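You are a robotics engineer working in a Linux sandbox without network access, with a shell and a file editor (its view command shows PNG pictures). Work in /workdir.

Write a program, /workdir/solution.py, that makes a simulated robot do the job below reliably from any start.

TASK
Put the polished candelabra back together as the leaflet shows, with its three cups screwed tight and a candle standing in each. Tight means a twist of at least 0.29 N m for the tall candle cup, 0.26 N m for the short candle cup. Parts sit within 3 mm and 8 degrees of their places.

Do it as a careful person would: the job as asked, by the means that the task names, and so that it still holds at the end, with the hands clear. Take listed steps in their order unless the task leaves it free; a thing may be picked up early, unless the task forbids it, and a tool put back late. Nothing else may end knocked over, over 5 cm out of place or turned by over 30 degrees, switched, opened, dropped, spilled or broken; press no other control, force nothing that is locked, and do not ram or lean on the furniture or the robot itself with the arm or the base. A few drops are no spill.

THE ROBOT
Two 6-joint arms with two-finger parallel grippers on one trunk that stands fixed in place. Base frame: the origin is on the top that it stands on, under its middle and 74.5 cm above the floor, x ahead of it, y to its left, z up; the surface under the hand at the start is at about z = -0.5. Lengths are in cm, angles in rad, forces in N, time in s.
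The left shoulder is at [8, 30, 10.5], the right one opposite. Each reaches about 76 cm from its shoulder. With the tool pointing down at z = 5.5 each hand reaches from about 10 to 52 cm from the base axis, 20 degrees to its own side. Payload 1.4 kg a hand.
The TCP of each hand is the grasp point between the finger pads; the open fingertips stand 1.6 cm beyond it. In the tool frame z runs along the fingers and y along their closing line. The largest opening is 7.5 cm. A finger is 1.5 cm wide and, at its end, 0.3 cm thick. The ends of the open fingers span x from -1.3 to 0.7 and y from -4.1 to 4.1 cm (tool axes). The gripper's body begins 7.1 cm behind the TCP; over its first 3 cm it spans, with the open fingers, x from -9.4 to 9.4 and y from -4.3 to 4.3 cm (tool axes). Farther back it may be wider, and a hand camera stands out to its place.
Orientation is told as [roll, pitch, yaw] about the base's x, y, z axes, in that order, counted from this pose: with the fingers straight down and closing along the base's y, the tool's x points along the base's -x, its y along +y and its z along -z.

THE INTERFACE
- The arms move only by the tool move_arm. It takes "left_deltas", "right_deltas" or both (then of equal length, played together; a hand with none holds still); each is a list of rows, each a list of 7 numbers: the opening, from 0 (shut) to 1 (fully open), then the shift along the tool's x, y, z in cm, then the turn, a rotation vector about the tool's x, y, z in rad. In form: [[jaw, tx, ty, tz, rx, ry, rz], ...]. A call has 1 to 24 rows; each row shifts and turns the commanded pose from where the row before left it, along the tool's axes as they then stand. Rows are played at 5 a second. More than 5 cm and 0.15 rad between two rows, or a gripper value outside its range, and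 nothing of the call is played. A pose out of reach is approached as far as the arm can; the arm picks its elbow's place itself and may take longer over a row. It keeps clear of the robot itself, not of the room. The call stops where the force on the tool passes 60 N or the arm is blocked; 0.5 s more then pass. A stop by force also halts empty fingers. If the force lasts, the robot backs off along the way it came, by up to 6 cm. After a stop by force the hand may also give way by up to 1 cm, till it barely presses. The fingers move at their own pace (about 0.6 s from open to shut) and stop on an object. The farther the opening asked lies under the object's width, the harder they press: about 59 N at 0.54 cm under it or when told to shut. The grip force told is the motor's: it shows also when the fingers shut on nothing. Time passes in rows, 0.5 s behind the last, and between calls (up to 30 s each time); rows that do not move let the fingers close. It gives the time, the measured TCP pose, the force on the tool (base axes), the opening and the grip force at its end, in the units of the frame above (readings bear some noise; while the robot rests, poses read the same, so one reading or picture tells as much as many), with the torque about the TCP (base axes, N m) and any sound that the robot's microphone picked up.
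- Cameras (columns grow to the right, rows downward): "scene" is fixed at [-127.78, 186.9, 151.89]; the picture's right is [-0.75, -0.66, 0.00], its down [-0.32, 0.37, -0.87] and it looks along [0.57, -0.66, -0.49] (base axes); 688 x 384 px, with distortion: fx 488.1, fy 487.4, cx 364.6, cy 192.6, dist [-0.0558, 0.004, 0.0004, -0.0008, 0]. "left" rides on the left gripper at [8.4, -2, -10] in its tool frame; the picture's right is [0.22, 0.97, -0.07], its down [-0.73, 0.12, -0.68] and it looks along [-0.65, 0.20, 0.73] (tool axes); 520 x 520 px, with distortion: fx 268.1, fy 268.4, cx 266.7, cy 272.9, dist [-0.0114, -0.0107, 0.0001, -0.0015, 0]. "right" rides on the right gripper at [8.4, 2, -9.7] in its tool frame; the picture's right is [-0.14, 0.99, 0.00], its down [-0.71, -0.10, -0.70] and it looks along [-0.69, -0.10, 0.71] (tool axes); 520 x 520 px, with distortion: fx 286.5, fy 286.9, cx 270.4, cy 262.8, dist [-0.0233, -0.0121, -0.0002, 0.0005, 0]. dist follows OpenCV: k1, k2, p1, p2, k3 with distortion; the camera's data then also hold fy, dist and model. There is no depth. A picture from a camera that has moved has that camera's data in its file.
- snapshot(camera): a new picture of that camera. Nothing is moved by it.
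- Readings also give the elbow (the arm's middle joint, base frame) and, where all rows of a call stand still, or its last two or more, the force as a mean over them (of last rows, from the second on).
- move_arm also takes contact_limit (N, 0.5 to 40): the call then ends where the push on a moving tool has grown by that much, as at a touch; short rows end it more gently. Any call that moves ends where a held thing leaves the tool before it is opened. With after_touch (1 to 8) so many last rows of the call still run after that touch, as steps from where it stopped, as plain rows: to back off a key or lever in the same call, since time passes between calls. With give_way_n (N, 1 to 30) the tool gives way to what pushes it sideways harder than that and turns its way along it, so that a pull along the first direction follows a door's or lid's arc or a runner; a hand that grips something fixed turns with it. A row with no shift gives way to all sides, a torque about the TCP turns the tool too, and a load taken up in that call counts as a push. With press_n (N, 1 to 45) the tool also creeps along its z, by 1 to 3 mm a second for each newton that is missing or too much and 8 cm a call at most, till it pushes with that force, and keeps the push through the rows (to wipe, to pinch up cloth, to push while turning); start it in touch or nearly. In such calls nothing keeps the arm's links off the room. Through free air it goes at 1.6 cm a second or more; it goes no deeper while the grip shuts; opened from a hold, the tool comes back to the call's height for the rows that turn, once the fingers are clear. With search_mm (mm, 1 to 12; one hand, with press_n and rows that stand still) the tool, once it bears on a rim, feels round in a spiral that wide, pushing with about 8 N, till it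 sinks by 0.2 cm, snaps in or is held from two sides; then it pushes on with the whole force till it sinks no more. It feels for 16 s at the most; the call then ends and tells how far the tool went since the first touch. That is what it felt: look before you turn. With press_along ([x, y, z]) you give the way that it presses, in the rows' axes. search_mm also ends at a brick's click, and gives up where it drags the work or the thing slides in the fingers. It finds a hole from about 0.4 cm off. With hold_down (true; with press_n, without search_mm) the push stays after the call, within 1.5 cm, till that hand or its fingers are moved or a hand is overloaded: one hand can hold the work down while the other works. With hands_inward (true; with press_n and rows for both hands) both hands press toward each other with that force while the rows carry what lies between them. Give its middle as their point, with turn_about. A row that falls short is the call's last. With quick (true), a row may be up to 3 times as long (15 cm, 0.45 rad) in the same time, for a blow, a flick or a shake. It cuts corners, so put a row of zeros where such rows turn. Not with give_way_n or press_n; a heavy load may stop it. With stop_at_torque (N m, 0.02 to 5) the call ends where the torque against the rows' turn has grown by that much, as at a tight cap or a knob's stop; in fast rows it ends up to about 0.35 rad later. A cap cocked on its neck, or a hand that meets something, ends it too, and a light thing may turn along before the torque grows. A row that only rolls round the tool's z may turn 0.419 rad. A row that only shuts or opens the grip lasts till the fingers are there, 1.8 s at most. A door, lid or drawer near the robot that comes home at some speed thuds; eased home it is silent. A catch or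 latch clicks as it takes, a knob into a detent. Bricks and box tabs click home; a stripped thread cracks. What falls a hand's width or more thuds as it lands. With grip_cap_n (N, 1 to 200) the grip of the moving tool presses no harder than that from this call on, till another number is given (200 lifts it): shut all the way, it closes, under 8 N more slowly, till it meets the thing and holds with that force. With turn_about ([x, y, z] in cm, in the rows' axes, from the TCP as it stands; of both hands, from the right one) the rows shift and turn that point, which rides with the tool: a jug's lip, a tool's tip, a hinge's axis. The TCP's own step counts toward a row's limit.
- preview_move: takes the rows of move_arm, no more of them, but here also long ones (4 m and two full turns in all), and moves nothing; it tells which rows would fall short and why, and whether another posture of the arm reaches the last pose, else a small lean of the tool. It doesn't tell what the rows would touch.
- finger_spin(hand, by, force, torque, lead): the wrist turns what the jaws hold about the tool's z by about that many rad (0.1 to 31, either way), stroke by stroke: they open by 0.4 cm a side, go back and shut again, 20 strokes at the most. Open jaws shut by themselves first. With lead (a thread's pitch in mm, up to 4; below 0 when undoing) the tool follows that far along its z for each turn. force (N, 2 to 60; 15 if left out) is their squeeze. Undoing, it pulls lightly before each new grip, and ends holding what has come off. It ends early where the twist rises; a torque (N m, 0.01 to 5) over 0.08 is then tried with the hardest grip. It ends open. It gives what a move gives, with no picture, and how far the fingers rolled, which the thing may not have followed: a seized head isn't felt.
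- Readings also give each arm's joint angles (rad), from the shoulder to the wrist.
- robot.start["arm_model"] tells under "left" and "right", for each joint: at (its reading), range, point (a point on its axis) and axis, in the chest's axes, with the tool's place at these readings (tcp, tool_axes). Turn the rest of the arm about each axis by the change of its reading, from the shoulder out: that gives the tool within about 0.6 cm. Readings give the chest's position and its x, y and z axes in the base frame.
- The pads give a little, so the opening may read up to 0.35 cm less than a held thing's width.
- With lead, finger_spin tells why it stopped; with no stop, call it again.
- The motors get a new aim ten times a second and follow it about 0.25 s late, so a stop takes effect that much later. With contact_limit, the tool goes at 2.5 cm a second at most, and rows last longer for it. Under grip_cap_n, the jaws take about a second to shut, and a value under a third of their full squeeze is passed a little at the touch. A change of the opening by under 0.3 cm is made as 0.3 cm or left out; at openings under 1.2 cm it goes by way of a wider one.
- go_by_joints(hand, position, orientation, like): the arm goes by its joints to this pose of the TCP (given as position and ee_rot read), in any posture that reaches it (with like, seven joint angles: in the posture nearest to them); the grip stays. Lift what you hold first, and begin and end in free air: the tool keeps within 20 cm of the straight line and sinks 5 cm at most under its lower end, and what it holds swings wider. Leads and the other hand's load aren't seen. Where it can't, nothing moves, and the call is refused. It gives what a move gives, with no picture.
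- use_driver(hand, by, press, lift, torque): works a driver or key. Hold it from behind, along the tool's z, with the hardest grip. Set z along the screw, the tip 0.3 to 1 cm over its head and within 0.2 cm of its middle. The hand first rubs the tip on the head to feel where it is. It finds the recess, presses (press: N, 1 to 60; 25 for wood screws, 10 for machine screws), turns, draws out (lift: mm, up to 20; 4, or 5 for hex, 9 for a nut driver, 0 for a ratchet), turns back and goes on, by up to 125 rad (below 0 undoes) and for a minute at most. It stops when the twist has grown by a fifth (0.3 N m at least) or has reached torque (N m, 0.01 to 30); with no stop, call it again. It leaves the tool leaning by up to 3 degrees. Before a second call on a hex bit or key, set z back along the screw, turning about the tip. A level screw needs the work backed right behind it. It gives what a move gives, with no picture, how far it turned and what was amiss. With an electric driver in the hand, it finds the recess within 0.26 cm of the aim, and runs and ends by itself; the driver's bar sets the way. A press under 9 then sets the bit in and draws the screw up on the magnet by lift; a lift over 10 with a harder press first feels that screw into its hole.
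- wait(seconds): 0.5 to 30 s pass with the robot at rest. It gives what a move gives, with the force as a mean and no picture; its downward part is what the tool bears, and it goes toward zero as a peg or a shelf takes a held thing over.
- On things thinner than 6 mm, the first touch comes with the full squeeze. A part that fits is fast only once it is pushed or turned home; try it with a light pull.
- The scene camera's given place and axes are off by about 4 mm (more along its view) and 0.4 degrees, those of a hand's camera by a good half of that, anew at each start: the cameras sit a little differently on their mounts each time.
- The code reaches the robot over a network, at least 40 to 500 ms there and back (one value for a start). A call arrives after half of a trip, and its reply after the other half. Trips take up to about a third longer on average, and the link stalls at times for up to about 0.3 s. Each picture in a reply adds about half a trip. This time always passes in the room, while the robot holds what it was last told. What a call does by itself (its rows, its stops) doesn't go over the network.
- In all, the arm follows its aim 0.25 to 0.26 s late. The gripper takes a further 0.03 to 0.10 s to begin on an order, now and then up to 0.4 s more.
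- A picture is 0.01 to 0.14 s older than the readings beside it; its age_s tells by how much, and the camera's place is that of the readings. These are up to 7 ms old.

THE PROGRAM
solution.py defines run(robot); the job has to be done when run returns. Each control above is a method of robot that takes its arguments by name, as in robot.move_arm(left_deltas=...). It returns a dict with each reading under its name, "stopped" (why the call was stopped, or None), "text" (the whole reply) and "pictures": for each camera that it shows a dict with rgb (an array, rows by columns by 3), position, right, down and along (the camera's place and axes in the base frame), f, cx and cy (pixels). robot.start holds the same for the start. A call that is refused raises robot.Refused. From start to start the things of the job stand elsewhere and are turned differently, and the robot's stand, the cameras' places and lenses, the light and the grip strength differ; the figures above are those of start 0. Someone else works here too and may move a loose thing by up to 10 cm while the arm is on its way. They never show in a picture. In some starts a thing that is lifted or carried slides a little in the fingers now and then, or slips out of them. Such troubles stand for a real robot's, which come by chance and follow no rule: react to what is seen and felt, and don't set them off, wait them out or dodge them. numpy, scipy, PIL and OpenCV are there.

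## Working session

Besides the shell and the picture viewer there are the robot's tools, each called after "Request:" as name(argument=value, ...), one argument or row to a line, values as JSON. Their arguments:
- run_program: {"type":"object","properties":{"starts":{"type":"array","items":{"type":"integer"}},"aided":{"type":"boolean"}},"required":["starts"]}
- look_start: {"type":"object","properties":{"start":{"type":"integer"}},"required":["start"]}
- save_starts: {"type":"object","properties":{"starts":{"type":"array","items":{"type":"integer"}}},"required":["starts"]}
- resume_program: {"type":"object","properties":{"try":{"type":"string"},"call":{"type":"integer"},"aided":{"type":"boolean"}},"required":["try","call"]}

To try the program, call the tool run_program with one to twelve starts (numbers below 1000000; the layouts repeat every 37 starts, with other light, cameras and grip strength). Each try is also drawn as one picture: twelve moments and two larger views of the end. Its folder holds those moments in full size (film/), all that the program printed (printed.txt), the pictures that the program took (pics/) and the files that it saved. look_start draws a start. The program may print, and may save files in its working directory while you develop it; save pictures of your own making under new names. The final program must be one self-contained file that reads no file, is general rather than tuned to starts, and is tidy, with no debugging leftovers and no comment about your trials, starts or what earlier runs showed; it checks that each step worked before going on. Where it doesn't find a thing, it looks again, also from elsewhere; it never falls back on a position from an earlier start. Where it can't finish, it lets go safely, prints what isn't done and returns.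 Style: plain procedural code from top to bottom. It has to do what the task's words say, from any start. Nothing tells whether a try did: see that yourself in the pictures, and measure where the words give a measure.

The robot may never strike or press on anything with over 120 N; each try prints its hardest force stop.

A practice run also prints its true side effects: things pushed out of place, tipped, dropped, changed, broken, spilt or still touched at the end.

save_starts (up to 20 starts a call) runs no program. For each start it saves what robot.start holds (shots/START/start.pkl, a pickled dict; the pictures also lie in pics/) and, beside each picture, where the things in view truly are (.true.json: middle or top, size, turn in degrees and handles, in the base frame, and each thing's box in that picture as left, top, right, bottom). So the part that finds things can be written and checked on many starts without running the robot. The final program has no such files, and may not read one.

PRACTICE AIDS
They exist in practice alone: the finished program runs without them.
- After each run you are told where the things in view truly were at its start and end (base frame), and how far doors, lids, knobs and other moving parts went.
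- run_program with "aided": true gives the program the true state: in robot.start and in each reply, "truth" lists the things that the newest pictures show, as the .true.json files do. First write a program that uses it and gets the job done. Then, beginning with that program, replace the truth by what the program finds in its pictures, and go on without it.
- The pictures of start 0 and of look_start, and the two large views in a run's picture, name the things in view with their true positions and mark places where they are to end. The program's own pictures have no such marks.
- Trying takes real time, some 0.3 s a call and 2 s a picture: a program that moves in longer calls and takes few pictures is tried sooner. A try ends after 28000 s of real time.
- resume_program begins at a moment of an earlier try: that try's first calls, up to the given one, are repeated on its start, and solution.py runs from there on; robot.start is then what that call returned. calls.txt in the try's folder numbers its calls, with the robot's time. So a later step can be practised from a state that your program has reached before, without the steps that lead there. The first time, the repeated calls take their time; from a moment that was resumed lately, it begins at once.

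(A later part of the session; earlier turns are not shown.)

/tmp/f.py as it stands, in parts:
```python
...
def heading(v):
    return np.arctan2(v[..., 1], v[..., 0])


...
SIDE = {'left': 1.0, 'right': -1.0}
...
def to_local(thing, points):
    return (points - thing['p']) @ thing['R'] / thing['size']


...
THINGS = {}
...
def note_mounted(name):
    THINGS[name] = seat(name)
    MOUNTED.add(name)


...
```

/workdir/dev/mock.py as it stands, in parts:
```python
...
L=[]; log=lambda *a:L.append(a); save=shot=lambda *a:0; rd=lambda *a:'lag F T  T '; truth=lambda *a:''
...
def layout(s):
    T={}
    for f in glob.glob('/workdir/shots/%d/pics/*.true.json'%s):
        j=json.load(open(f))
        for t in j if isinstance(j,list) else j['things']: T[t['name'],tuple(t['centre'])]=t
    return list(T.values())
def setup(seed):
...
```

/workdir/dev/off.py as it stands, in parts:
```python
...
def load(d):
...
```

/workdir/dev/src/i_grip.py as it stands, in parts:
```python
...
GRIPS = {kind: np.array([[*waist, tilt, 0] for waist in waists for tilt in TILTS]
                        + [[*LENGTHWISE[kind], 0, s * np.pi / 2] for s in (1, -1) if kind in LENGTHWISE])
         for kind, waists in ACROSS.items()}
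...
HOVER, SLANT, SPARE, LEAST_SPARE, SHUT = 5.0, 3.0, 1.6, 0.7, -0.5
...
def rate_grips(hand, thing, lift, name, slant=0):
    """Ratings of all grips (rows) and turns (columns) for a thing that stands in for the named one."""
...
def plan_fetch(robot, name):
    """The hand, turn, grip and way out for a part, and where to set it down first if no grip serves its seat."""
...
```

```bash
cd /workdir/dev; cat > /tmp/c14.py <<'EOF'
exec(open('/workdir/dev/mock.py').read())
robot,b=setup(205); THINGS.pop('stem'); note_mounted('stem'); a=THINGS['arm']; print(a['p'],to_local(b,a['p']),np.degrees(heading(a['R'][:,0])),a['R'][:,2])
for h in SIDE:
    r=rate_grips(h,a,HOVER,'arm'); print(h,[(round(GRIPS['arm'][k,5],1),j,round(r[k,j],1)) for k,j in np.argwhere(np.isfinite(r))])
    r=rate_grips(h,a,HOVER,'arm',SLANT); print(h,[(round(GRIPS['arm'][k,5],1),j,round(r[k,j],1)) for k,j in np.argwhere(np.isfinite(r))])
f=fouled_grips
def fouled_grips(k): return np.zeros(len(GRIPS[k]),bool)
print(plan_fetch(robot,'arm') is None, L[-1:])
for s in range(27):
    T=layout(s); print([ (t['centre'][:2],t['yaw']) for t in T if t['name']=='scrolled arm'],end=' ')
EOF
OMP_NUM_THREADS=1 python3 /tmp/c14.py | sed 's/np.float64//g; s/np.int64//g' | cut -c1-900
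```

```text
[52.82 15.65 -0.41] [-19.27  11.83   0.  ] 71.05654198004073 [0. 0. 1.]
left []
left []
right []
right []
True []
[([48.1, 20.7], -94.0)] [([42.1, 18.7], 91.0)] [([42.3, 31.9], 106.0)] [([48.3, 18.3], -133.0)] [([48.8, 30.5], -87.0)] [([45.7, 13.7], -57.0)] [([38.2, 19.0], 134.0)] [([36.8, 16.7], -74.0)] [([42.3, 19.6], 90.0)] [([48.0, 23.7], -87.0)] [([32.9, 11.8], 158.0)] [([42.2, 23.5], 79.0)] [([44.5, 24.7], -91.0)] [([44.1, 29.9], 72.0)] [([44.3, 23.3], 91.0)] [([38.7, 18.5], -157.0)] [([40.8, 15.9], 92.0)] [([39.6, 56.5], 50.0)] [([44.4, 18.4], 95.0)] [([44.1, 19.0], 93.0)] [([49.5, 10.2], 79.0)] [([35.9, 21.7], 120.0)] [([38.4, 15.1], -124.0)] [([42.7, 13.3], 111.0)] [([46.5, 18.7], -55.0)] [([42.8, 15.0], -94.0)] [([38.4, 16.4], 5.0)] 
```

Request:
run_program(
  starts=[118,121,124,148,154,160,163,164,165,166,167,168],
  aided=true,
)

```text
start 118: the program ran to its end; ended at 1703 s after 1087 calls; force stops 0; side effects: none; picture: runs/034_start118/film.png
truly, at the start (base frame, cm): turned stem middle [17.6, -14.1, 3.0], turned 48.0 degrees; scrolled arm middle [36.8, 16.7, 1.2], turned -74.0 degrees; short striped candle middle [44.1, -23.0, 5.9], turned 87.0 degrees; drip pan middle [28.2, 20.9, 0.6], turned 70.0 degrees; short striped candle middle [44.5, -28.4, 5.9], turned 67.0 degrees; drip pan middle [42.5, 0.0, 0.6], turned 133.0 degrees; short striped candle middle [45.0, -33.8, 5.9], turned -125.0 degrees; tall candle cup middle [11.0, -9.2, 1.4], turned 121.0 degrees; short candle cup middle [16.9, 13.6, 1.4], turned -41.0 degrees; short candle cup middle [19.8, -30.2, 1.4], turned 172.0 degrees; green project board middle [32.5, -4.3, 0.7], turned -85.0 degrees; candelabra foot middle [32.5, -4.3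, 5.8], turned -85.0 degrees; candelabra leaflet middle [60.5, -0.3, 12.4], turned -85.0 degrees; yellow t-shirt middle [27.9, -62.9, 1.3], its own corners (two of the hem, then the upper outer ends) [[23.1, -65.7, -0.6], [28.2, -62.3, -0.7], [31.7, -68.8, -0.8], [22.5, -51.9, -0.7]], the middle of its top edge [32.1, -59.0, -0.7], 22% lying open
truly, at the end (base frame, cm): turned stem middle [33.2, -4.0, 6.1], turned 70.0 degrees; scrolled arm middle [33.2, -4.0, 10.2], turned -92.0 degrees; short striped candle middle [33.4, 4.7, 18.2], turned 133.0 degrees; drip pan middle [33.5, 4.6, 10.8], turned 51.0 degrees; short striped candle middle [33.1, -4.0, 19.3], turned 109.0 degrees; drip pan middle [33.0, -12.6, 10.8], turned -166.0 degrees; short striped candle middle [32.9, -12.6, 18.2], turned -86.0 degrees; tall candle cup middle [33.1, -4.0, 12.9], turned -73.0 degrees; short candle cup middle [33.4, 4.7, 12.5], turned 38.0 degrees; short candle cup middle [32.9, -12.6, 12.5], turned 109.0 degrees
truly, parts that move: citrus press lever turns from 0 (shut) to 62 (open) degrees: 2.9 at the start, 2.9 to 2.9 on the way, 2.9 at the end
The tall cup is tight at 0.44 N m.
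Taking a new look: the pan is no longer where it was
The left cup is tight at 0.47 N m.
The right cup is tight at 0.48 N m.
The candelabra is together.

start 121: the program ran to its end; ended at 1379 s after 1077 calls; force stops 0; side effects: none; picture: runs/034_start121/film.png
truly, at the start (base frame, cm): turned stem middle [16.7, -9.9, 2.0], turned -162.0 degrees; scrolled arm middle [32.9, 11.8, 1.1], turned 158.0 degrees; short striped candle middle [45.3, -18.4, 5.7], turned -30.0 degrees; drip pan middle [28.1, 25.6, 0.6], turned 8.0 degrees; short striped candle middle [45.9, -23.7, 5.7], turned -167.0 degrees; drip pan middle [35.3, -11.4, 0.6], turned -172.0 degrees; short striped candle middle [46.5, -28.9, 5.7], turned 20.0 degrees; tall candle cup middle [23.1, -18.6, 2.6], turned 160.0 degrees; short candle cup middle [12.5, 18.6, 0.5], turned 27.0 degrees; short candle cup middle [13.1, 6.5, 0.5], turned 101.0 degrees; green project board middle [33.6, -0.5, 0.7], turned -83.0 degrees; candelabra foot middle [33.6, -0.5, 5.6], turned -83.0 degrees; candelabra leaflet middle [61.4, 5.7, 12.4], turned -84.0 degrees; yellow t-shirt middle [30.5, -59.3, 1.3], its own corners (two of the hem, then the upper outer ends) [[25.7, -62.2, -0.6], [30.8, -58.7, -0.7], [34.4, -65.1, -0.8], [24.8, -48.4, -0.7]], the middle of its top edge [34.6, -55.3, -0.7], 22% lying open
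truly, at the end (base frame, cm): turned stem middle [33.6, -0.2, 5.9], turned -158.0 degrees; scrolled arm middle [33.6, -0.3, 9.9], turned 85.0 degrees; short striped candle middle [34.3, 8.1, 17.7], turned 22.0 degrees; short striped candle middle [33.6, -0.3, 18.7], turned -76.0 degrees; drip pan middle [32.8, -8.7, 10.5], turned -174.0 degrees; short striped candle middle [32.8, -8.6, 17.7], turned 50.0 degrees; tall candle cup middle [33.6, -0.3, 12.5], turned 127.0 degrees; short candle cup middle [32.8, -8.7, 12.1], turned -100.0 degrees; citrus press lever middle [35.0, 78.2, 53.5], turned to -0.0 degrees (shut 0.0, open 62.0)
truly, parts that move: citrus press lever turns from 0 (shut) to 62 (open) degrees: -0 at the start, -0 to -0 on the way, -0 at the end
The tall cup is tight at 0.46 N m.
Taking a new look: the pan is no longer where it was
The left cup is tight at 0.49 N m.
The right cup is tight at 0.63 N m.
The candelabra is together.

start 124: the program ran to its end; ended at 1804 s after 1203 calls; force stops 0; side effects: none; picture: runs/034_start124/film.png
truly, at the start (base frame, cm): turned stem middle [20.0, 3.0, 3.5], turned 65.0 degrees; scrolled arm middle [44.1, 29.9, 1.8], turned 72.0 degrees; short striped candle middle [45.8, -7.8, 6.3], turned 4.0 degrees; drip pan middle [34.6, 20.1, 1.3], turned 36.0 degrees; short striped candle middle [46.3, -12.9, 6.3], turned -81.0 degrees; drip pan middle [32.6, -4.1, 1.3], turned -158.0 degrees; short striped candle middle [46.8, -18.0, 6.3], turned 13.0 degrees; tall candle cup middle [24.0, -20.7, 3.2], turned 95.0 degrees; short candle cup middle [28.1, 34.9, 2.1], turned -112.0 degrees; short candle cup middle [16.8, -6.6, 1.2], turned -167.0 degrees; candelabra foot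 middle [34.7, 9.9, 6.2], turned -85.0 degrees; yellow t-shirt middle [30.5, -48.8, 2.1], its own corners (two of the hem, then the upper outer ends) [[25.7, -51.6, 0.2], [30.8, -48.2, 0.0], [34.3, -54.6, 0.0], [25.0, -37.8, 0.0]], the middle of its top edge [34.7, -44.9, 0.1], 22% lying open; green project board middle [34.7, 9.9, 1.4], turned -85.0 degrees; candelabra leaflet middle [62.1, 14.8, 13.1], turned -86.0 degrees
truly, at the end (base frame, cm): turned stem middle [34.6, 10.3, 6.5], turned 88.0 degrees; scrolled arm middle [34.5, 10.2, 10.4], turned -93.0 degrees; short striped candle middle [35.0, 18.4, 18.0], turned 8.0 degrees; drip pan middle [35.0, 18.4, 11.0], turned -11.0 degrees; short striped candle middle [34.6, 10.2, 19.0], turned -74.0 degrees; drip pan middle [34.1, 2.0, 11.0], turned -142.0 degrees; short striped candle middle [34.0, 2.0, 18.0], turned 45.0 degrees; tall candle cup middle [34.5, 10.2, 12.9], turned -94.0 degrees; short candle cup middle [35.0, 18.4, 12.6], turned 156.0 degrees; short candle cup middle [34.0, 2.0, 12.6], turned 125.0 degrees
The tall cup is tight at 0.47 N m.
The left cup is tight at 0.58 N m.
The right cup is tight at 0.50 N m.
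The candelabra is together.

start 148: the program ran to its end; ended at 1975 s after 1208 calls; force stops 0; side effects: none; picture: runs/034_start148/film.png
truly, at the start (base frame, cm): turned stem middle [19.9, 1.2, 3.2], turned -64.0 degrees; scrolled arm middle [48.1, 20.7, 1.5], turned -94.0 degrees; short striped candle middle [41.3, -16.0, 6.0], turned -115.0 degrees; drip pan middle [30.3, 27.2, 0.9], turned 72.0 degrees; short striped candle middle [41.1, -21.1, 6.0], turned -28.0 degrees; drip pan middle [46.5, -10.6, 0.9], turned 120.0 degrees; short striped candle middle [40.8, -26.3, 6.0], turned -98.0 degrees; tall candle cup middle [19.8, -22.2, 2.9], turned -26.0 degrees; short candle cup middle [15.4, 25.2, 0.9], turned -20.0 degrees; short candle cup middle [28.4, -32.7, 0.9], turned 149.0 degrees; green project board middle [32.9, 3.3, 1.1], turned -93.0 degrees; candelabra foot middle [32.9, 3.3, 5.9], turned -93.0 degrees; candelabra leaflet middle [60.9, 1.9, 12.8], turned -93.0 degrees; yellow t-shirt middle [20.2, -54.2, 1.7], its own corners (two of the hem, then the upper outer ends) [[15.1, -56.3, -0.2], [20.7, -53.6, -0.3], [23.2, -60.5, -0.4], [16.4, -42.5, -0.3]], the middle of its top edge [25.0, -50.9, -0.3], 22% lying open
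truly, at the end (base frame, cm): turned stem middle [34.2, 3.3, 6.2], turned -103.0 degrees; scrolled arm middle [34.2, 3.3, 10.1], turned -112.0 degrees; short striped candle middle [37.4, 11.0, 17.7], turned -54.0 degrees; drip pan middle [37.5, 10.9, 10.7], turned 11.0 degrees; short striped candle middle [34.2, 3.3, 18.8], turned 81.0 degrees; drip pan middle [31.1, -4.3, 10.7], turned -169.0 degrees; short striped candle middle [31.1, -4.3, 17.7], turned -64.0 degrees; tall candle cup middle [34.2, 3.3, 12.7], turned 79.0 degrees; short candle cup middle [37.4, 11.0, 12.3], turned -87.0 degrees; short candle cup middle [31.1, -4.3, 12.3], turned -9.0 degrees
Taking a new look: the stem is not in the fingers as it should be
The tall cup is tight at 0.44 N m.
Taking a new look: a move was stopped: stopped in row 2 (left hand): the held thing left the tool; the commanded pose is now the measured one
The left cup is tight at 0.59 N m.
The right cup is tight at 0.60 N m.
The candelabra is together.

start 154: the program ran to its end; ended at 1527 s after 1172 calls; force stops 0; side effects: none; picture: runs/034_start154/film.png
truly, at the start (base frame, cm): turned stem middle [20.6, -19.5, 3.6], turned -15.0 degrees; scrolled arm middle [38.2, 19.0, 1.8], turned 134.0 degrees; short striped candle middle [45.8, -17.6, 6.5], turned -61.0 degrees; drip pan middle [28.4, 21.0, 1.2], turned -175.0 degrees; short striped candle middle [46.6, -23.0, 6.5], turned 71.0 degrees; drip pan middle [45.7, -9.1, 1.2], turned 33.0 degrees; short striped candle middle [47.4, -28.3, 6.5], turned -96.0 degrees; tall candle cup middle [24.5, -4.8, 3.3], turned 4.0 degrees; short candle cup middle [19.0, 16.7, 2.0], turned -100.0 degrees; short candle cup middle [20.2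, -0.8, 2.0], turned 130.0 degrees; candelabra foot middle [33.2, 0.4, 6.3], turned -82.0 degrees; yellow t-shirt middle [32.0, -58.5, 1.9], its own corners (two of the hem, then the upper outer ends) [[27.4, -61.5, 0.0], [32.3, -57.8, -0.1], [36.1, -64.1, -0.2], [26.0, -47.8, -0.1]], the middle of its top edge [36.0, -54.3, -0.1], 22% lying open; green project board middle [33.2, 0.4, 1.3], turned -82.0 degrees; candelabra leaflet middle [61.0, 4.5, 13.0], turned -82.0 degrees
truly, at the end (base frame, cm): turned stem middle [33.8, 0.2, 6.7], turned 9.0 degrees; scrolled arm middle [33.8, 0.3, 10.8], turned 92.0 degrees; short striped candle middle [33.6, 9.0, 18.7], turned -4.0 degrees; drip pan middle [33.5, 8.9, 11.4], turned -171.0 degrees; short striped candle middle [33.8, 0.3, 19.8], turned 106.0 degrees; drip pan middle [34.0, -8.4, 11.4], turned 68.0 degrees; short striped candle middle [34.0, -8.3, 18.7], turned -67.0 degrees; tall candle cup middle [33.8, 0.2, 13.5], turned 128.0 degrees; short candle cup middle [33.6, 8.9, 13.1], turned 38.0 degrees; short candle cup middle [34.0, -8.4, 13.1], turned -125.0 degrees
The tall cup is tight at 0.61 N m.
Taking a new look: a move was stopped: stopped in row 6 (left hand): the held thing left the tool; the commanded pose is now the measured one
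The left cup is tight at 0.44 N m.
The right cup is tight at 0.49 N m.
The candelabra is together.

start 160: the program ran to its end; ended at 1457 s after 1103 calls; force stops 0; side effects: none; picture: runs/034_start160/film.png
truly, at the start (base frame, cm): turned stem middle [19.9, 3.9, 3.5], turned 36.0 degrees; scrolled arm middle [44.5, 24.7, 1.8], turned -91.0 degrees; short striped candle middle [48.1, -17.4, 6.5], turned -33.0 degrees; drip pan middle [35.0, 16.6, 1.2], turned -173.0 degrees; short striped candle middle [48.9, -22.7, 6.5], turned 39.0 degrees; drip pan middle [40.7, -15.1, 1.2], turned 15.0 degrees; short striped candle middle [49.8, -28.0, 6.5], turned 156.0 degrees; tall candle cup middle [26.5, -30.8, 3.2], turned -29.0 degrees; short candle cup middle [19.4, 23.5, 2.0], turned -43.0 degrees; short candle cup middle [21.4, -24.8, 1.4], turned -91.0 degrees; yellow t-shirt middle [35.0, -58.6, 1.9], its own corners (two of the hem, then the upper outer ends) [[30.4, -61.7, 0.0], [35.3, -57.9, -0.1], [39.2, -64.1, -0.2], [28.8, -47.9, -0.1]], the middle of its top edge [38.9, -54.3, -0.1], 22% lying open; green project board middle [35.2, 0.3, 1.3], turned -81.0 degrees; candelabra foot middle [35.2, 0.3, 6.3], turned -81.0 degrees; candelabra leaflet middle [62.7, 7.2, 13.0], turned -81.0 degrees
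truly, at the end (base frame, cm): turned stem middle [35.5, 0.4, 6.7], turned 49.0 degrees; scrolled arm middle [35.5, 0.5, 10.7], turned -89.0 degrees; short striped candle middle [35.4, 9.1, 18.7], turned 19.0 degrees; drip pan middle [35.3, 9.1, 11.3], turned -141.0 degrees; short striped candle middle [35.5, 0.5, 19.7], turned 70.0 degrees; drip pan middle [35.7, -8.0, 11.3], turned 61.0 degrees; short striped candle middle [35.7, -8.1, 18.7], turned -167.0 degrees; tall candle cup middle [35.5, 0.5, 13.4], turned -45.0 degrees; short candle cup middle [35.3, 9.1, 13.0], turned -79.0 degrees; short candle cup middle [35.7, -8.1, 13.0], turned 148.0 degrees
The tall cup is tight at 0.49 N m.
The left cup is tight at 0.44 N m.
The right cup is tight at 0.63 N m.
The candelabra is together.

start 163: the program ran to its end; ended at 1357 s after 1021 calls; force stops 0; side effects: none; picture: runs/034_start163/film.png
truly, at the start (base frame, cm): turned stem middle [27.3, 2.5, 3.2], turned 114.0 degrees; scrolled arm middle [38.7, 18.5, 1.5], turned -157.0 degrees; short striped candle middle [43.4, -20.0, 6.1], turned -123.0 degrees; drip pan middle [34.0, -13.8, 0.9], turned 73.0 degrees; short striped candle middle [42.8, -25.3, 6.1], turned -100.0 degrees; drip pan middle [36.6, -20.8, 0.9], turned 34.0 degrees; short striped candle middle [42.2, -30.6, 6.1], turned 16.0 degrees; tall candle cup middle [20.6, -3.8, 3.0], turned 114.0 degrees; short candle cup middle [25.4, 24.5, 1.7], turned -111.0 degrees; short candle cup middle [28.7, -30.7, 1.7], turned 147.0 degrees; green project board middle [36.1, 0.3, 1.1], turned -97.0 degrees; candelabra foot middle [36.1, 0.3, 6.0], turned -97.0 degrees; yellow t-shirt middle [19.5, -56.1, 1.7],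 its own corners (two of the hem, then the upper outer ends) [[14.2, -57.9, -0.2], [20.0, -55.6, -0.4], [22.0, -62.7, -0.4], [16.5, -44.2, -0.4]], the middle of its top edge [24.5, -53.2, -0.3], 22% lying open; candelabra leaflet middle [65.2, 0.2, 12.7], turned -98.0 degrees; tumbler middle [38.0, 72.6, 21.3], turned 173.0 degrees
truly, at the end (base frame, cm): turned stem middle [36.1, 0.7, 6.3], turned 109.0 degrees; scrolled arm middle [36.1, 0.8, 10.4], turned 73.0 degrees; short striped candle middle [36.1, 0.8, 19.3], turned -32.0 degrees; drip pan middle [33.6, -7.4, 11.0], turned 131.0 degrees; short striped candle middle [33.7, -7.4, 18.2], turned 63.0 degrees; tall candle cup middle [36.1, 0.8, 13.0], turned 52.0 degrees; short candle cup middle [33.6, -7.4, 12.6], turned -66.0 degrees
The tall cup is tight at 0.58 N m.
The left cup is tight at 0.51 N m.
The right cup is tight at 0.45 N m.
The candelabra is together.

start 164: the program ran to its end; ended at 1744 s after 1150 calls; force stops 0; side effects: none; picture: runs/034_start164/film.png
truly, at the start (base frame, cm): turned stem middle [14.7, 1.7, 2.8], turned 116.0 degrees; scrolled arm middle [40.8, 15.9, 1.9], turned 92.0 degrees; short striped candle middle [41.8, -23.3, 6.4], turned -59.0 degrees; drip pan middle [32.5, 5.3, 1.3], turned -110.0 degrees; short striped candle middle [41.6, -28.5, 6.4], turned 83.0 degrees; drip pan middle [35.4, -25.7, 1.3], turned -54.0 degrees; short striped candle middle [41.4, -33.7, 6.4], turned -14.0 degrees; tall candle cup middle [16.8, -24.7, 3.3], turned 67.0 degrees; short candle cup middle [26.5, 13.9, 2.1], turned 168.0 degrees; short candle cup middle [17.2, -31.5, 2.1], turned -91.0 degrees; green project board middle [33.0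, -4.2, 1.5], turned -92.0 degrees; candelabra foot middle [33.0, -4.2, 6.3], turned -92.0 degrees; candelabra leaflet middle [61.2, -7.4, 13.2], turned -95.0 degrees; tumbler middle [28.9, 68.0, 21.9], turned 178.0 degrees; yellow t-shirt middle [21.2, -61.8, 2.1], its own corners (two of the hem, then the upper outer ends) [[16.1, -64.0, 0.2], [21.6, -61.2, 0.1], [24.2, -68.1, 0.0], [17.2, -50.2, 0.1]], the middle of its top edge [25.9, -58.4, 0.1], 22% lying open
truly, at the end (base frame, cm): turned stem middle [33.3, -3.5, 6.6], turned 104.0 degrees; scrolled arm middle [33.3, -3.5, 10.6], turned 77.0 degrees; short striped candle middle [35.2, 4.6, 18.2], turned 11.0 degrees; drip pan middle [35.2, 4.6, 11.1], turned -136.0 degrees; short striped candle middle [33.3, -3.4, 19.3], turned -172.0 degrees; drip pan middle [31.5, -11.6, 11.1], turned 33.0 degrees; short striped candle middle [31.4, -11.5, 18.2], turned 22.0 degrees; tall candle cup middle [33.3, -3.5, 13.1], turned 148.0 degrees; short candle cup middle [35.2, 4.6, 12.7], turned 154.0 degrees; short candle cup middle [31.4, -11.6, 12.7], turned -70.0 degrees; tumbler middle [28.9, 68.0, 21.9], turned 178.0 degrees
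truly, parts that move: citrus press lever turns from 0 (shut) to 62 (open) degrees: 2.2 at the start, 2.2 to 2.2 on the way, 2.2 at the end
The tall cup is tight at 0.46 N m.
The left cup is tight at 0.58 N m.
The right cup is tight at 0.58 N m.
The candelabra is together.

start 165: the program ran to its end; ended at 1561 s after 1255 calls; force stops 0; side effects: none; picture: runs/034_start165/film.png
truly, at the start (base frame, cm): turned stem middle [21.1, 41.8, 3.8], turned -173.0 degrees; scrolled arm middle [39.6, 56.5, 2.1], turned 50.0 degrees; short striped candle middle [43.5, 14.3, 6.8], turned 158.0 degrees; drip pan middle [32.8, 44.5, 1.5], turned -91.0 degrees; short striped candle middle [43.7, 8.9, 6.8], turned 59.0 degrees; drip pan middle [31.0, 22.3, 1.5], turned -11.0 degrees; short striped candle middle [43.8, 3.5, 6.8], turned 6.0 degrees; tall candle cup middle [5.5, 11.9, 2.7], turned 160.0 degrees; short candle cup middle [19.2, 52.6, 2.3], turned -165.0 degrees; short candle cup middle [18.5, 27.5, 2.3], turned 66.0 degrees; yellow t-shirt middle [24.7, -24.4, 2.2], its own corners (two of the hem, then the upper outer ends) [[19.8, -26.8, 0.3], [25.1, -23.8, 0.2], [28.2, -30.5, 0.1], [20.1, -13.0, 0.1]], the middle of its top edge [29.2, -20.8, 0.2], 22% lying open; candelabra foot middle [33.2, 33.9, 6.7], turned -89.0 degrees; green project board middle [33.2, 33.9, 1.6], turned -89.0 degrees
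truly, at the end (base frame, cm): turned stem middle [33.0, 34.0, 7.0], turned 117.0 degrees; scrolled arm middle [32.9, 34.0, 11.1], turned 84.0 degrees; short striped candle middle [33.8, 42.6, 19.2], turned -163.0 degrees; drip pan middle [33.8, 42.6, 11.7], turned -154.0 degrees; short striped candle middle [32.9, 34.0, 20.2], turned 109.0 degrees; drip pan middle [32.1, 25.3, 11.7], turned 8.0 degrees; short striped candle middle [32.1, 25.3, 19.2], turned 27.0 degrees; tall candle cup middle [32.9, 34.0, 13.8], turned -26.0 degrees; short candle cup middle [33.8, 42.6, 13.4], turned -111.0 degrees; short candle cup middle [32.0, 25.3, 13.4], turned -153.0 degrees; candelabra foot middle [32.9, 34.0, 6.7], turned -97.0 degrees
The tall cup is tight at 0.57 N m.
The left cup is tight at 0.79 N m.
The right cup is tight at 0.58 N m.
The candelabra is together.

start 166: the program ran to its end; ended at 1360 s after 996 calls; force stops 0; side effects: none; picture: runs/034_start166/film.png
truly, at the start (base frame, cm): turned stem middle [27.3, 10.0, 2.7], turned 178.0 degrees; scrolled arm middle [44.4, 18.4, 1.0], turned 95.0 degrees; short striped candle middle [40.7, -18.3, 5.6], turned -154.0 degrees; drip pan middle [37.8, 22.2, 0.5], turned -116.0 degrees; short striped candle middle [40.4, -23.5, 5.6], turned -135.0 degrees; drip pan middle [46.3, -0.9, 0.5], turned -73.0 degrees; short striped candle middle [40.0, -28.6, 5.6], turned 155.0 degrees; short candle cup middle [28.6, 24.0, 1.3], turned 17.0 degrees; candelabra foot middle [32.7, 1.1, 5.4], turned -94.0 degrees; candelabra leaflet middle [61.2, -5.7, 12.3], turned -94.0 degrees; green project board middle [32.7, 1.1, 0.6], turned -94.0 degrees; yellow t-shirt middle [18.7, -56.1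, 1.3], its own corners (two of the hem, then the upper outer ends) [[13.6, -58.0, -0.6], [19.2, -55.5, -0.8], [21.6, -62.5, -0.8], [15.2, -44.3, -0.8]], the middle of its top edge [23.6, -52.9, -0.7], 22% lying open
truly, at the end (base frame, cm): turned stem middle [32.8, 1.4, 5.7], turned 169.0 degrees; scrolled arm middle [32.8, 1.4, 9.7], turned 83.0 degrees; short striped candle middle [33.9, 9.6, 17.3], turned -93.0 degrees; drip pan middle [33.9, 9.5, 10.2], turned -145.0 degrees; short striped candle middle [32.8, 1.3, 18.3], turned -25.0 degrees; drip pan middle [31.8, -6.8, 10.2], turned -64.0 degrees; short striped candle middle [31.7, -6.8, 17.3], turned -172.0 degrees; tall candle cup middle [32.8, 1.3, 12.2], turned 111.0 degrees; short candle cup middle [33.9, 9.6, 11.8], turned 164.0 degrees; short candle cup middle [31.8, -6.8, 11.8], turned 171.0 degrees
The tall cup is tight at 0.44 N m.
The left cup is tight at 0.54 N m.
The right cup is tight at 0.57 N m.
The candelabra is together.

start 167: the program ran to its end; ended at 1568 s after 1154 calls; force stops 0; side effects: none; picture: runs/034_start167/film.png
truly, at the start (base frame, cm): turned stem middle [19.0, -4.1, 3.5], turned 136.0 degrees; scrolled arm middle [44.1, 19.0, 1.8], turned 93.0 degrees; short striped candle middle [44.6, -22.7, 6.4], turned 120.0 degrees; drip pan middle [32.3, 6.7, 1.2], turned 44.0 degrees; short striped candle middle [44.6, -28.0, 6.4], turned 8.0 degrees; drip pan middle [47.0, -12.9, 1.2], turned -64.0 degrees; short striped candle middle [44.5, -33.3, 6.4], turned 155.0 degrees; tall candle cup middle [26.8, -34.3, 3.2], turned 142.0 degrees; short candle cup middle [23.8, 27.2, 2.0], turned -172.0 degrees; short candle cup middle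 [15.7, -25.9, 1.1], turned -173.0 degrees; green project board middle [35.0, -3.5, 1.4], turned -90.0 degrees; candelabra foot middle [35.0, -3.5, 6.2], turned -90.0 degrees; candelabra leaflet middle [63.1, -3.6, 13.0], turned -90.0 degrees; yellow t-shirt middle [25.0, -61.5, 2.0], its own corners (two of the hem, then the upper outer ends) [[20.0, -63.8, 0.1], [25.4, -60.9, -0.1], [28.3, -67.7, -0.1], [20.7, -50.0, -0.1]], the middle of its top edge [29.6, -58.0, 0.0], 22% lying open; tumbler middle [28.7, 68.5, 21.7], turned 180.0 degrees
truly, at the end (base frame, cm): turned stem middle [35.4, -3.1, 6.6], turned 80.0 degrees; scrolled arm middle [35.4, -3.1, 10.6], turned 72.0 degrees; drip pan middle [38.0, 4.9, 11.2], turned 18.0 degrees; short striped candle middle [35.4, -3.1, 19.4], turned 62.0 degrees; drip pan middle [32.8, -11.2, 11.2], turned -104.0 degrees; short striped candle middle [32.7, -11.1, 18.4], turned -163.0 degrees; tall candle cup middle [35.4, -3.2, 13.2], turned 5.0 degrees; short candle cup middle [32.7, -11.2, 12.8], turned 24.0 degrees; tumbler middle [28.7, 68.5, 21.7], turned 180.0 degrees
truly, parts that move: citrus press lever turns from 0 (shut) to 62 (open) degrees: 1 at the start, 1 to 1 on the way, 1 at the end
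The tall cup is tight at 0.78 N m.
Taking a new look: a move was stopped: stopped in row 6 (left hand): the held thing left the tool; the commanded pose is now the measured one
The left cup is tight at 0.50 N m.
The right cup is tight at 0.47 N m.
The candelabra is together.

start 168: the program ran to its end; ended at 1252 s after 1015 calls; force stops 0; side effects: none; picture: runs/034_start168/film.png
truly, at the start (base frame, cm): turned stem middle [23.0, 10.2, 2.9], turned 124.0 degrees; scrolled arm middle [49.5, 10.2, 1.2], turned 79.0 degrees; short striped candle middle [40.5, -24.5, 5.7], turned -93.0 degrees; drip pan middle [45.2, -10.7, 0.6], turned 85.0 degrees; short striped candle middle [39.4, -29.4, 5.7], turned 84.0 degrees; drip pan middle [34.2, -21.8, 0.6], turned 57.0 degrees; short striped candle middle [38.2, -34.4, 5.7], turned 127.0 degrees; tall candle cup middle [22.2, -27.1, 2.6], turned 143.0 degrees; short candle cup middle [31.4, 24.5, 1.4], turned 15.0 degrees; short candle cup middle [17.8, -1.5, 1.1], turned 66.0 degrees; green project board middle [35.7, -4.2, 0.8], turned -103.0 degrees; candelabra foot middle [35.7, -4.2, 5.5], turned -103.0 degrees; candelabra leaflet middle [63.3, -11.5, 12.5], turned -105.0 degrees; tumbler middle [45.7, 67.4, 21.4], turned 167.0 degrees; yellow t-shirt middle [12.9, -58.5, 1.4], its own corners (two of the hem, then the upper outer ends) [[7.5, -59.6, -0.5], [13.5, -58.0, -0.6], [14.7, -65.3, -0.7], [11.3, -46.3, -0.6]], the middle of its top edge [18.2, -56.1, -0.6], 22% lying open
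truly, at the end (base frame, cm): turned stem middle [36.1, -4.0, 5.8], turned 95.0 degrees; scrolled arm middle [36.1, -4.0, 9.7], turned 66.0 degrees; short striped candle middle [39.4, 3.5, 17.3], turned -25.0 degrees; short striped candle middle [36.0, -4.0, 18.3], turned -159.0 degrees; drip pan middle [32.7, -11.6, 10.3], turned 144.0 degrees; short striped candle middle [32.7, -11.5, 17.3], turned 168.0 degrees; short candle cup middle [32.7, -11.5, 11.9], turned 117.0 degrees; tumbler middle [45.7, 67.4, 21.4], turned 167.0 degrees
The tall cup is tight at 0.84 N m.
The left cup is tight at 0.45 N m.
The right cup is tight at 0.49 N m.
The candelabra is together.
```

```bash
cd /workdir/dev; cp -r src src_034; cat > endstate.py <<'EOF'
import glob,pickle,sys,numpy as np
for d in sorted(glob.glob('/workdir/runs/%s*'%sys.argv[1])):
    T={}
    for f in sorted(glob.glob(d+'/v/*.pkl'))[-12:]:
        for t in pickle.load(open(f,'rb'))['truth'] or []: T[t['name'],tuple(np.round(np.array(t['centre'])/3))]=t
    g=lambda n:[t for t in T.values() if t['name']==n]
    b,f,a=g('green project board')[0],g('candelabra foot')[0],g('scrolled arm')[0]
    w=lambda x:(x+90)%180-90
    print(d.split('/')[-1],'foot turned %d moved %.1f arm-foot %d'%(w(f['yaw']-b['yaw']),np.hypot(*(np.array(f['centre'])-b['centre'])[:2]),w(a['yaw']-f['yaw'])),'tilts',{n.split()[-1]:max(t['tilt'] for t in g(n)) for n in ('turned stem','scrolled arm','drip pan','short candle cup','short striped candle')})
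EOF
python3 endstate.py 034; ls ../runs/034_start148/film | tail -4
```

```text
034_start118 foot turned -5 moved 0.5 arm-foot -2 tilts {'stem': 0, 'arm': 0, 'pan': 0, 'cup': 0, 'candle': 0}
034_start121 foot turned -12 moved 0.2 arm-foot 0 tilts {'stem': 0, 'arm': 0, 'pan': 0, 'cup': 0, 'candle': 0}
034_start124 foot turned -9 moved 0.4 arm-foot 1 tilts {'stem': 0, 'arm': 0, 'pan': 0, 'cup': 0, 'candle': 0}
034_start148 foot turned -19 moved 1.0 arm-foot 0 tilts {'stem': 0, 'arm': 0, 'pan': 0, 'cup': 0, 'candle': 0}
034_start154 foot turned -6 moved 0.5 arm-foot 0 tilts {'stem': 0, 'arm': 0, 'pan': 0, 'cup': 0, 'candle': 0}
034_start160 foot turned -8 moved 0.3 arm-foot 0 tilts {'stem': 0, 'arm': 0, 'pan': 0, 'cup': 0, 'candle': 0}
034_start163 foot turned -10 moved 0.4 arm-foot 0 tilts {'stem': 0, 'arm': 0, 'pan': 0, 'cup': 0, 'candle': 0}
034_start164 foot turned -14 moved 0.6 arm-foot 3 tilts {'stem': 0, 'arm': 0, 'pan': 0, 'cup': 0, 'candle': 0}
034_start165 foot turned -8 moved 0.3 arm-foot 1 tilts {'stem': 0, 'arm': 0, 'pan': 0, 'cup': 0, 'candle': 0}
034_start166 foot turned -5 moved 0.3 arm-foot 2 tilts {'stem': 0, 'arm': 0, 'pan': 0, 'cup': 0, 'candle': 0}
034_start167 foot turned -19 moved 0.4 arm-foot 1 tilts {'stem': 0, 'arm': 0, 'pan': 0, 'cup': 0, 'candle': 0}
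034_start168 foot turned -12 moved 0.3 arm-foot 1 tilts {'stem': 0, 'arm': 0, 'pan': 0, 'cup': 0, 'candle': 0}
08_1143s.png
09_1410s.png
10_1646s.png
11_1975s.png
```

View /workdir/runs/034_start148/film.png

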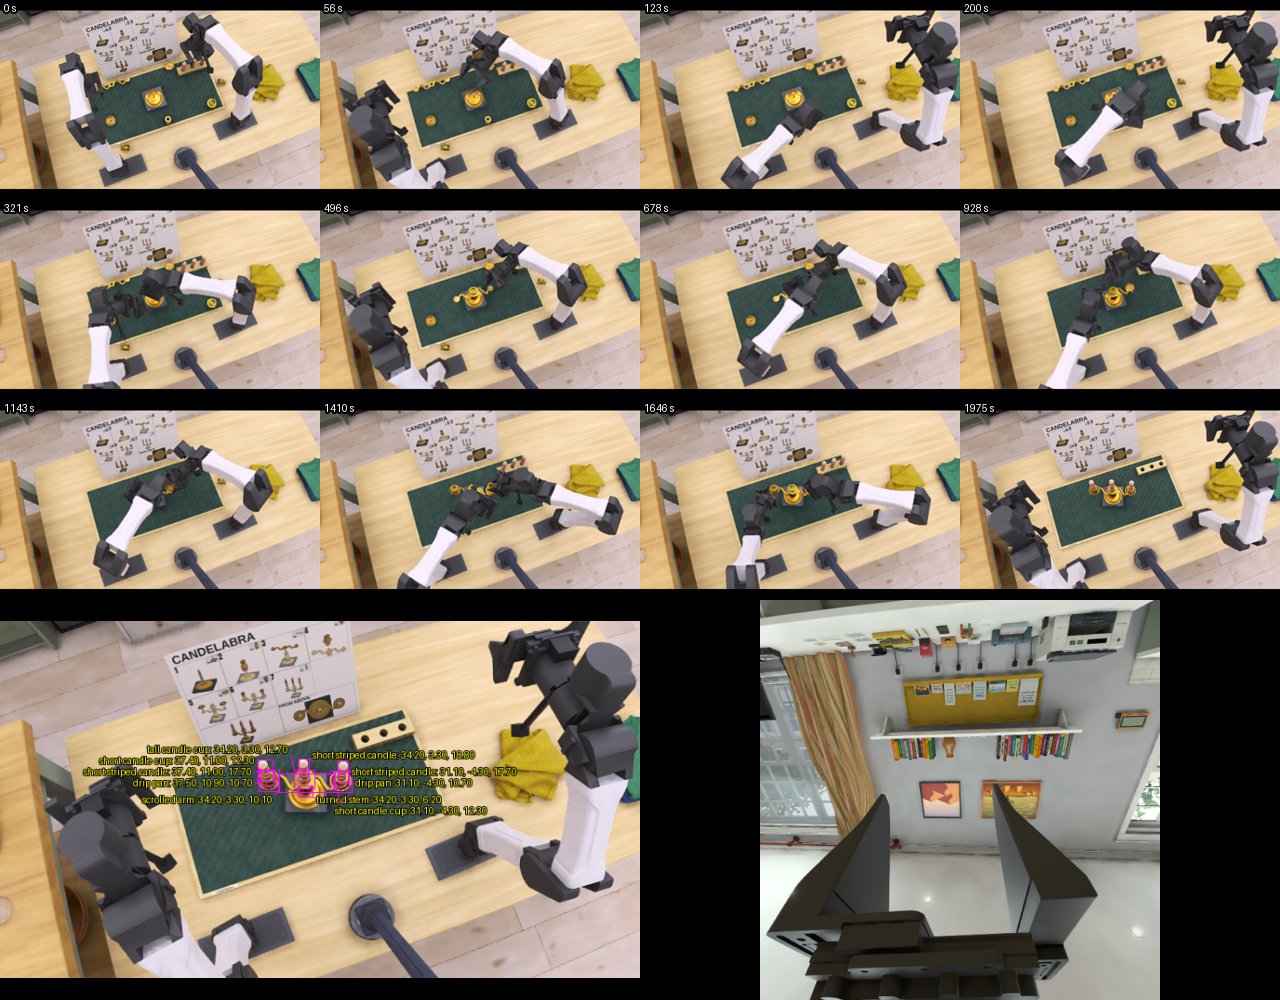

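```bash
cd /workdir/dev; cat final.py; python3 final.py /tmp/final_solution.py; wc /tmp/final_solution.py; ls
```

```text
import glob,re,sys
s='\n\n\n'.join(open(f).read().strip('\n') for f in sorted(glob.glob('/workdir/dev/src/*.py')))+'\n'
s=s.replace("            if not resumed.pop():  #dev\n    ","")
s=''.join(l for l in s.splitlines(True) if not l.rstrip().endswith('#dev'))
assert not re.search(r'\bDEV\b|[^.]\blog\(|\bshot\(|#dev',s)
open(sys.argv[1],'w').write(s); compile(s,'x','exec')
print(len(s.splitlines()),'lines;',sum(len(l)>120 for l in s.splitlines()),'over 120')
2079 lines; 0 over 120
 2079 12543 98334 /tmp/final_solution.py
base.py
crop.py
endstate.py
ev
exp0.py
exp1.py
exp2.py
exp3.py
exp4.py
exp5.py
exp6.py
final.py
fitkin.py
kin.py
leaf.py
lg
lib3.py
main.py
mk.sh
mock.py
mont.py
off.py
ov.py
pick_survey.py
sfm.py
src
src_034
st.py
sub.py
t10.py
t4.py
t5.py
t6.py
t6b.py
t6c.py
t7.py
t8.py
t9.py
tr.py
wrap.py
```

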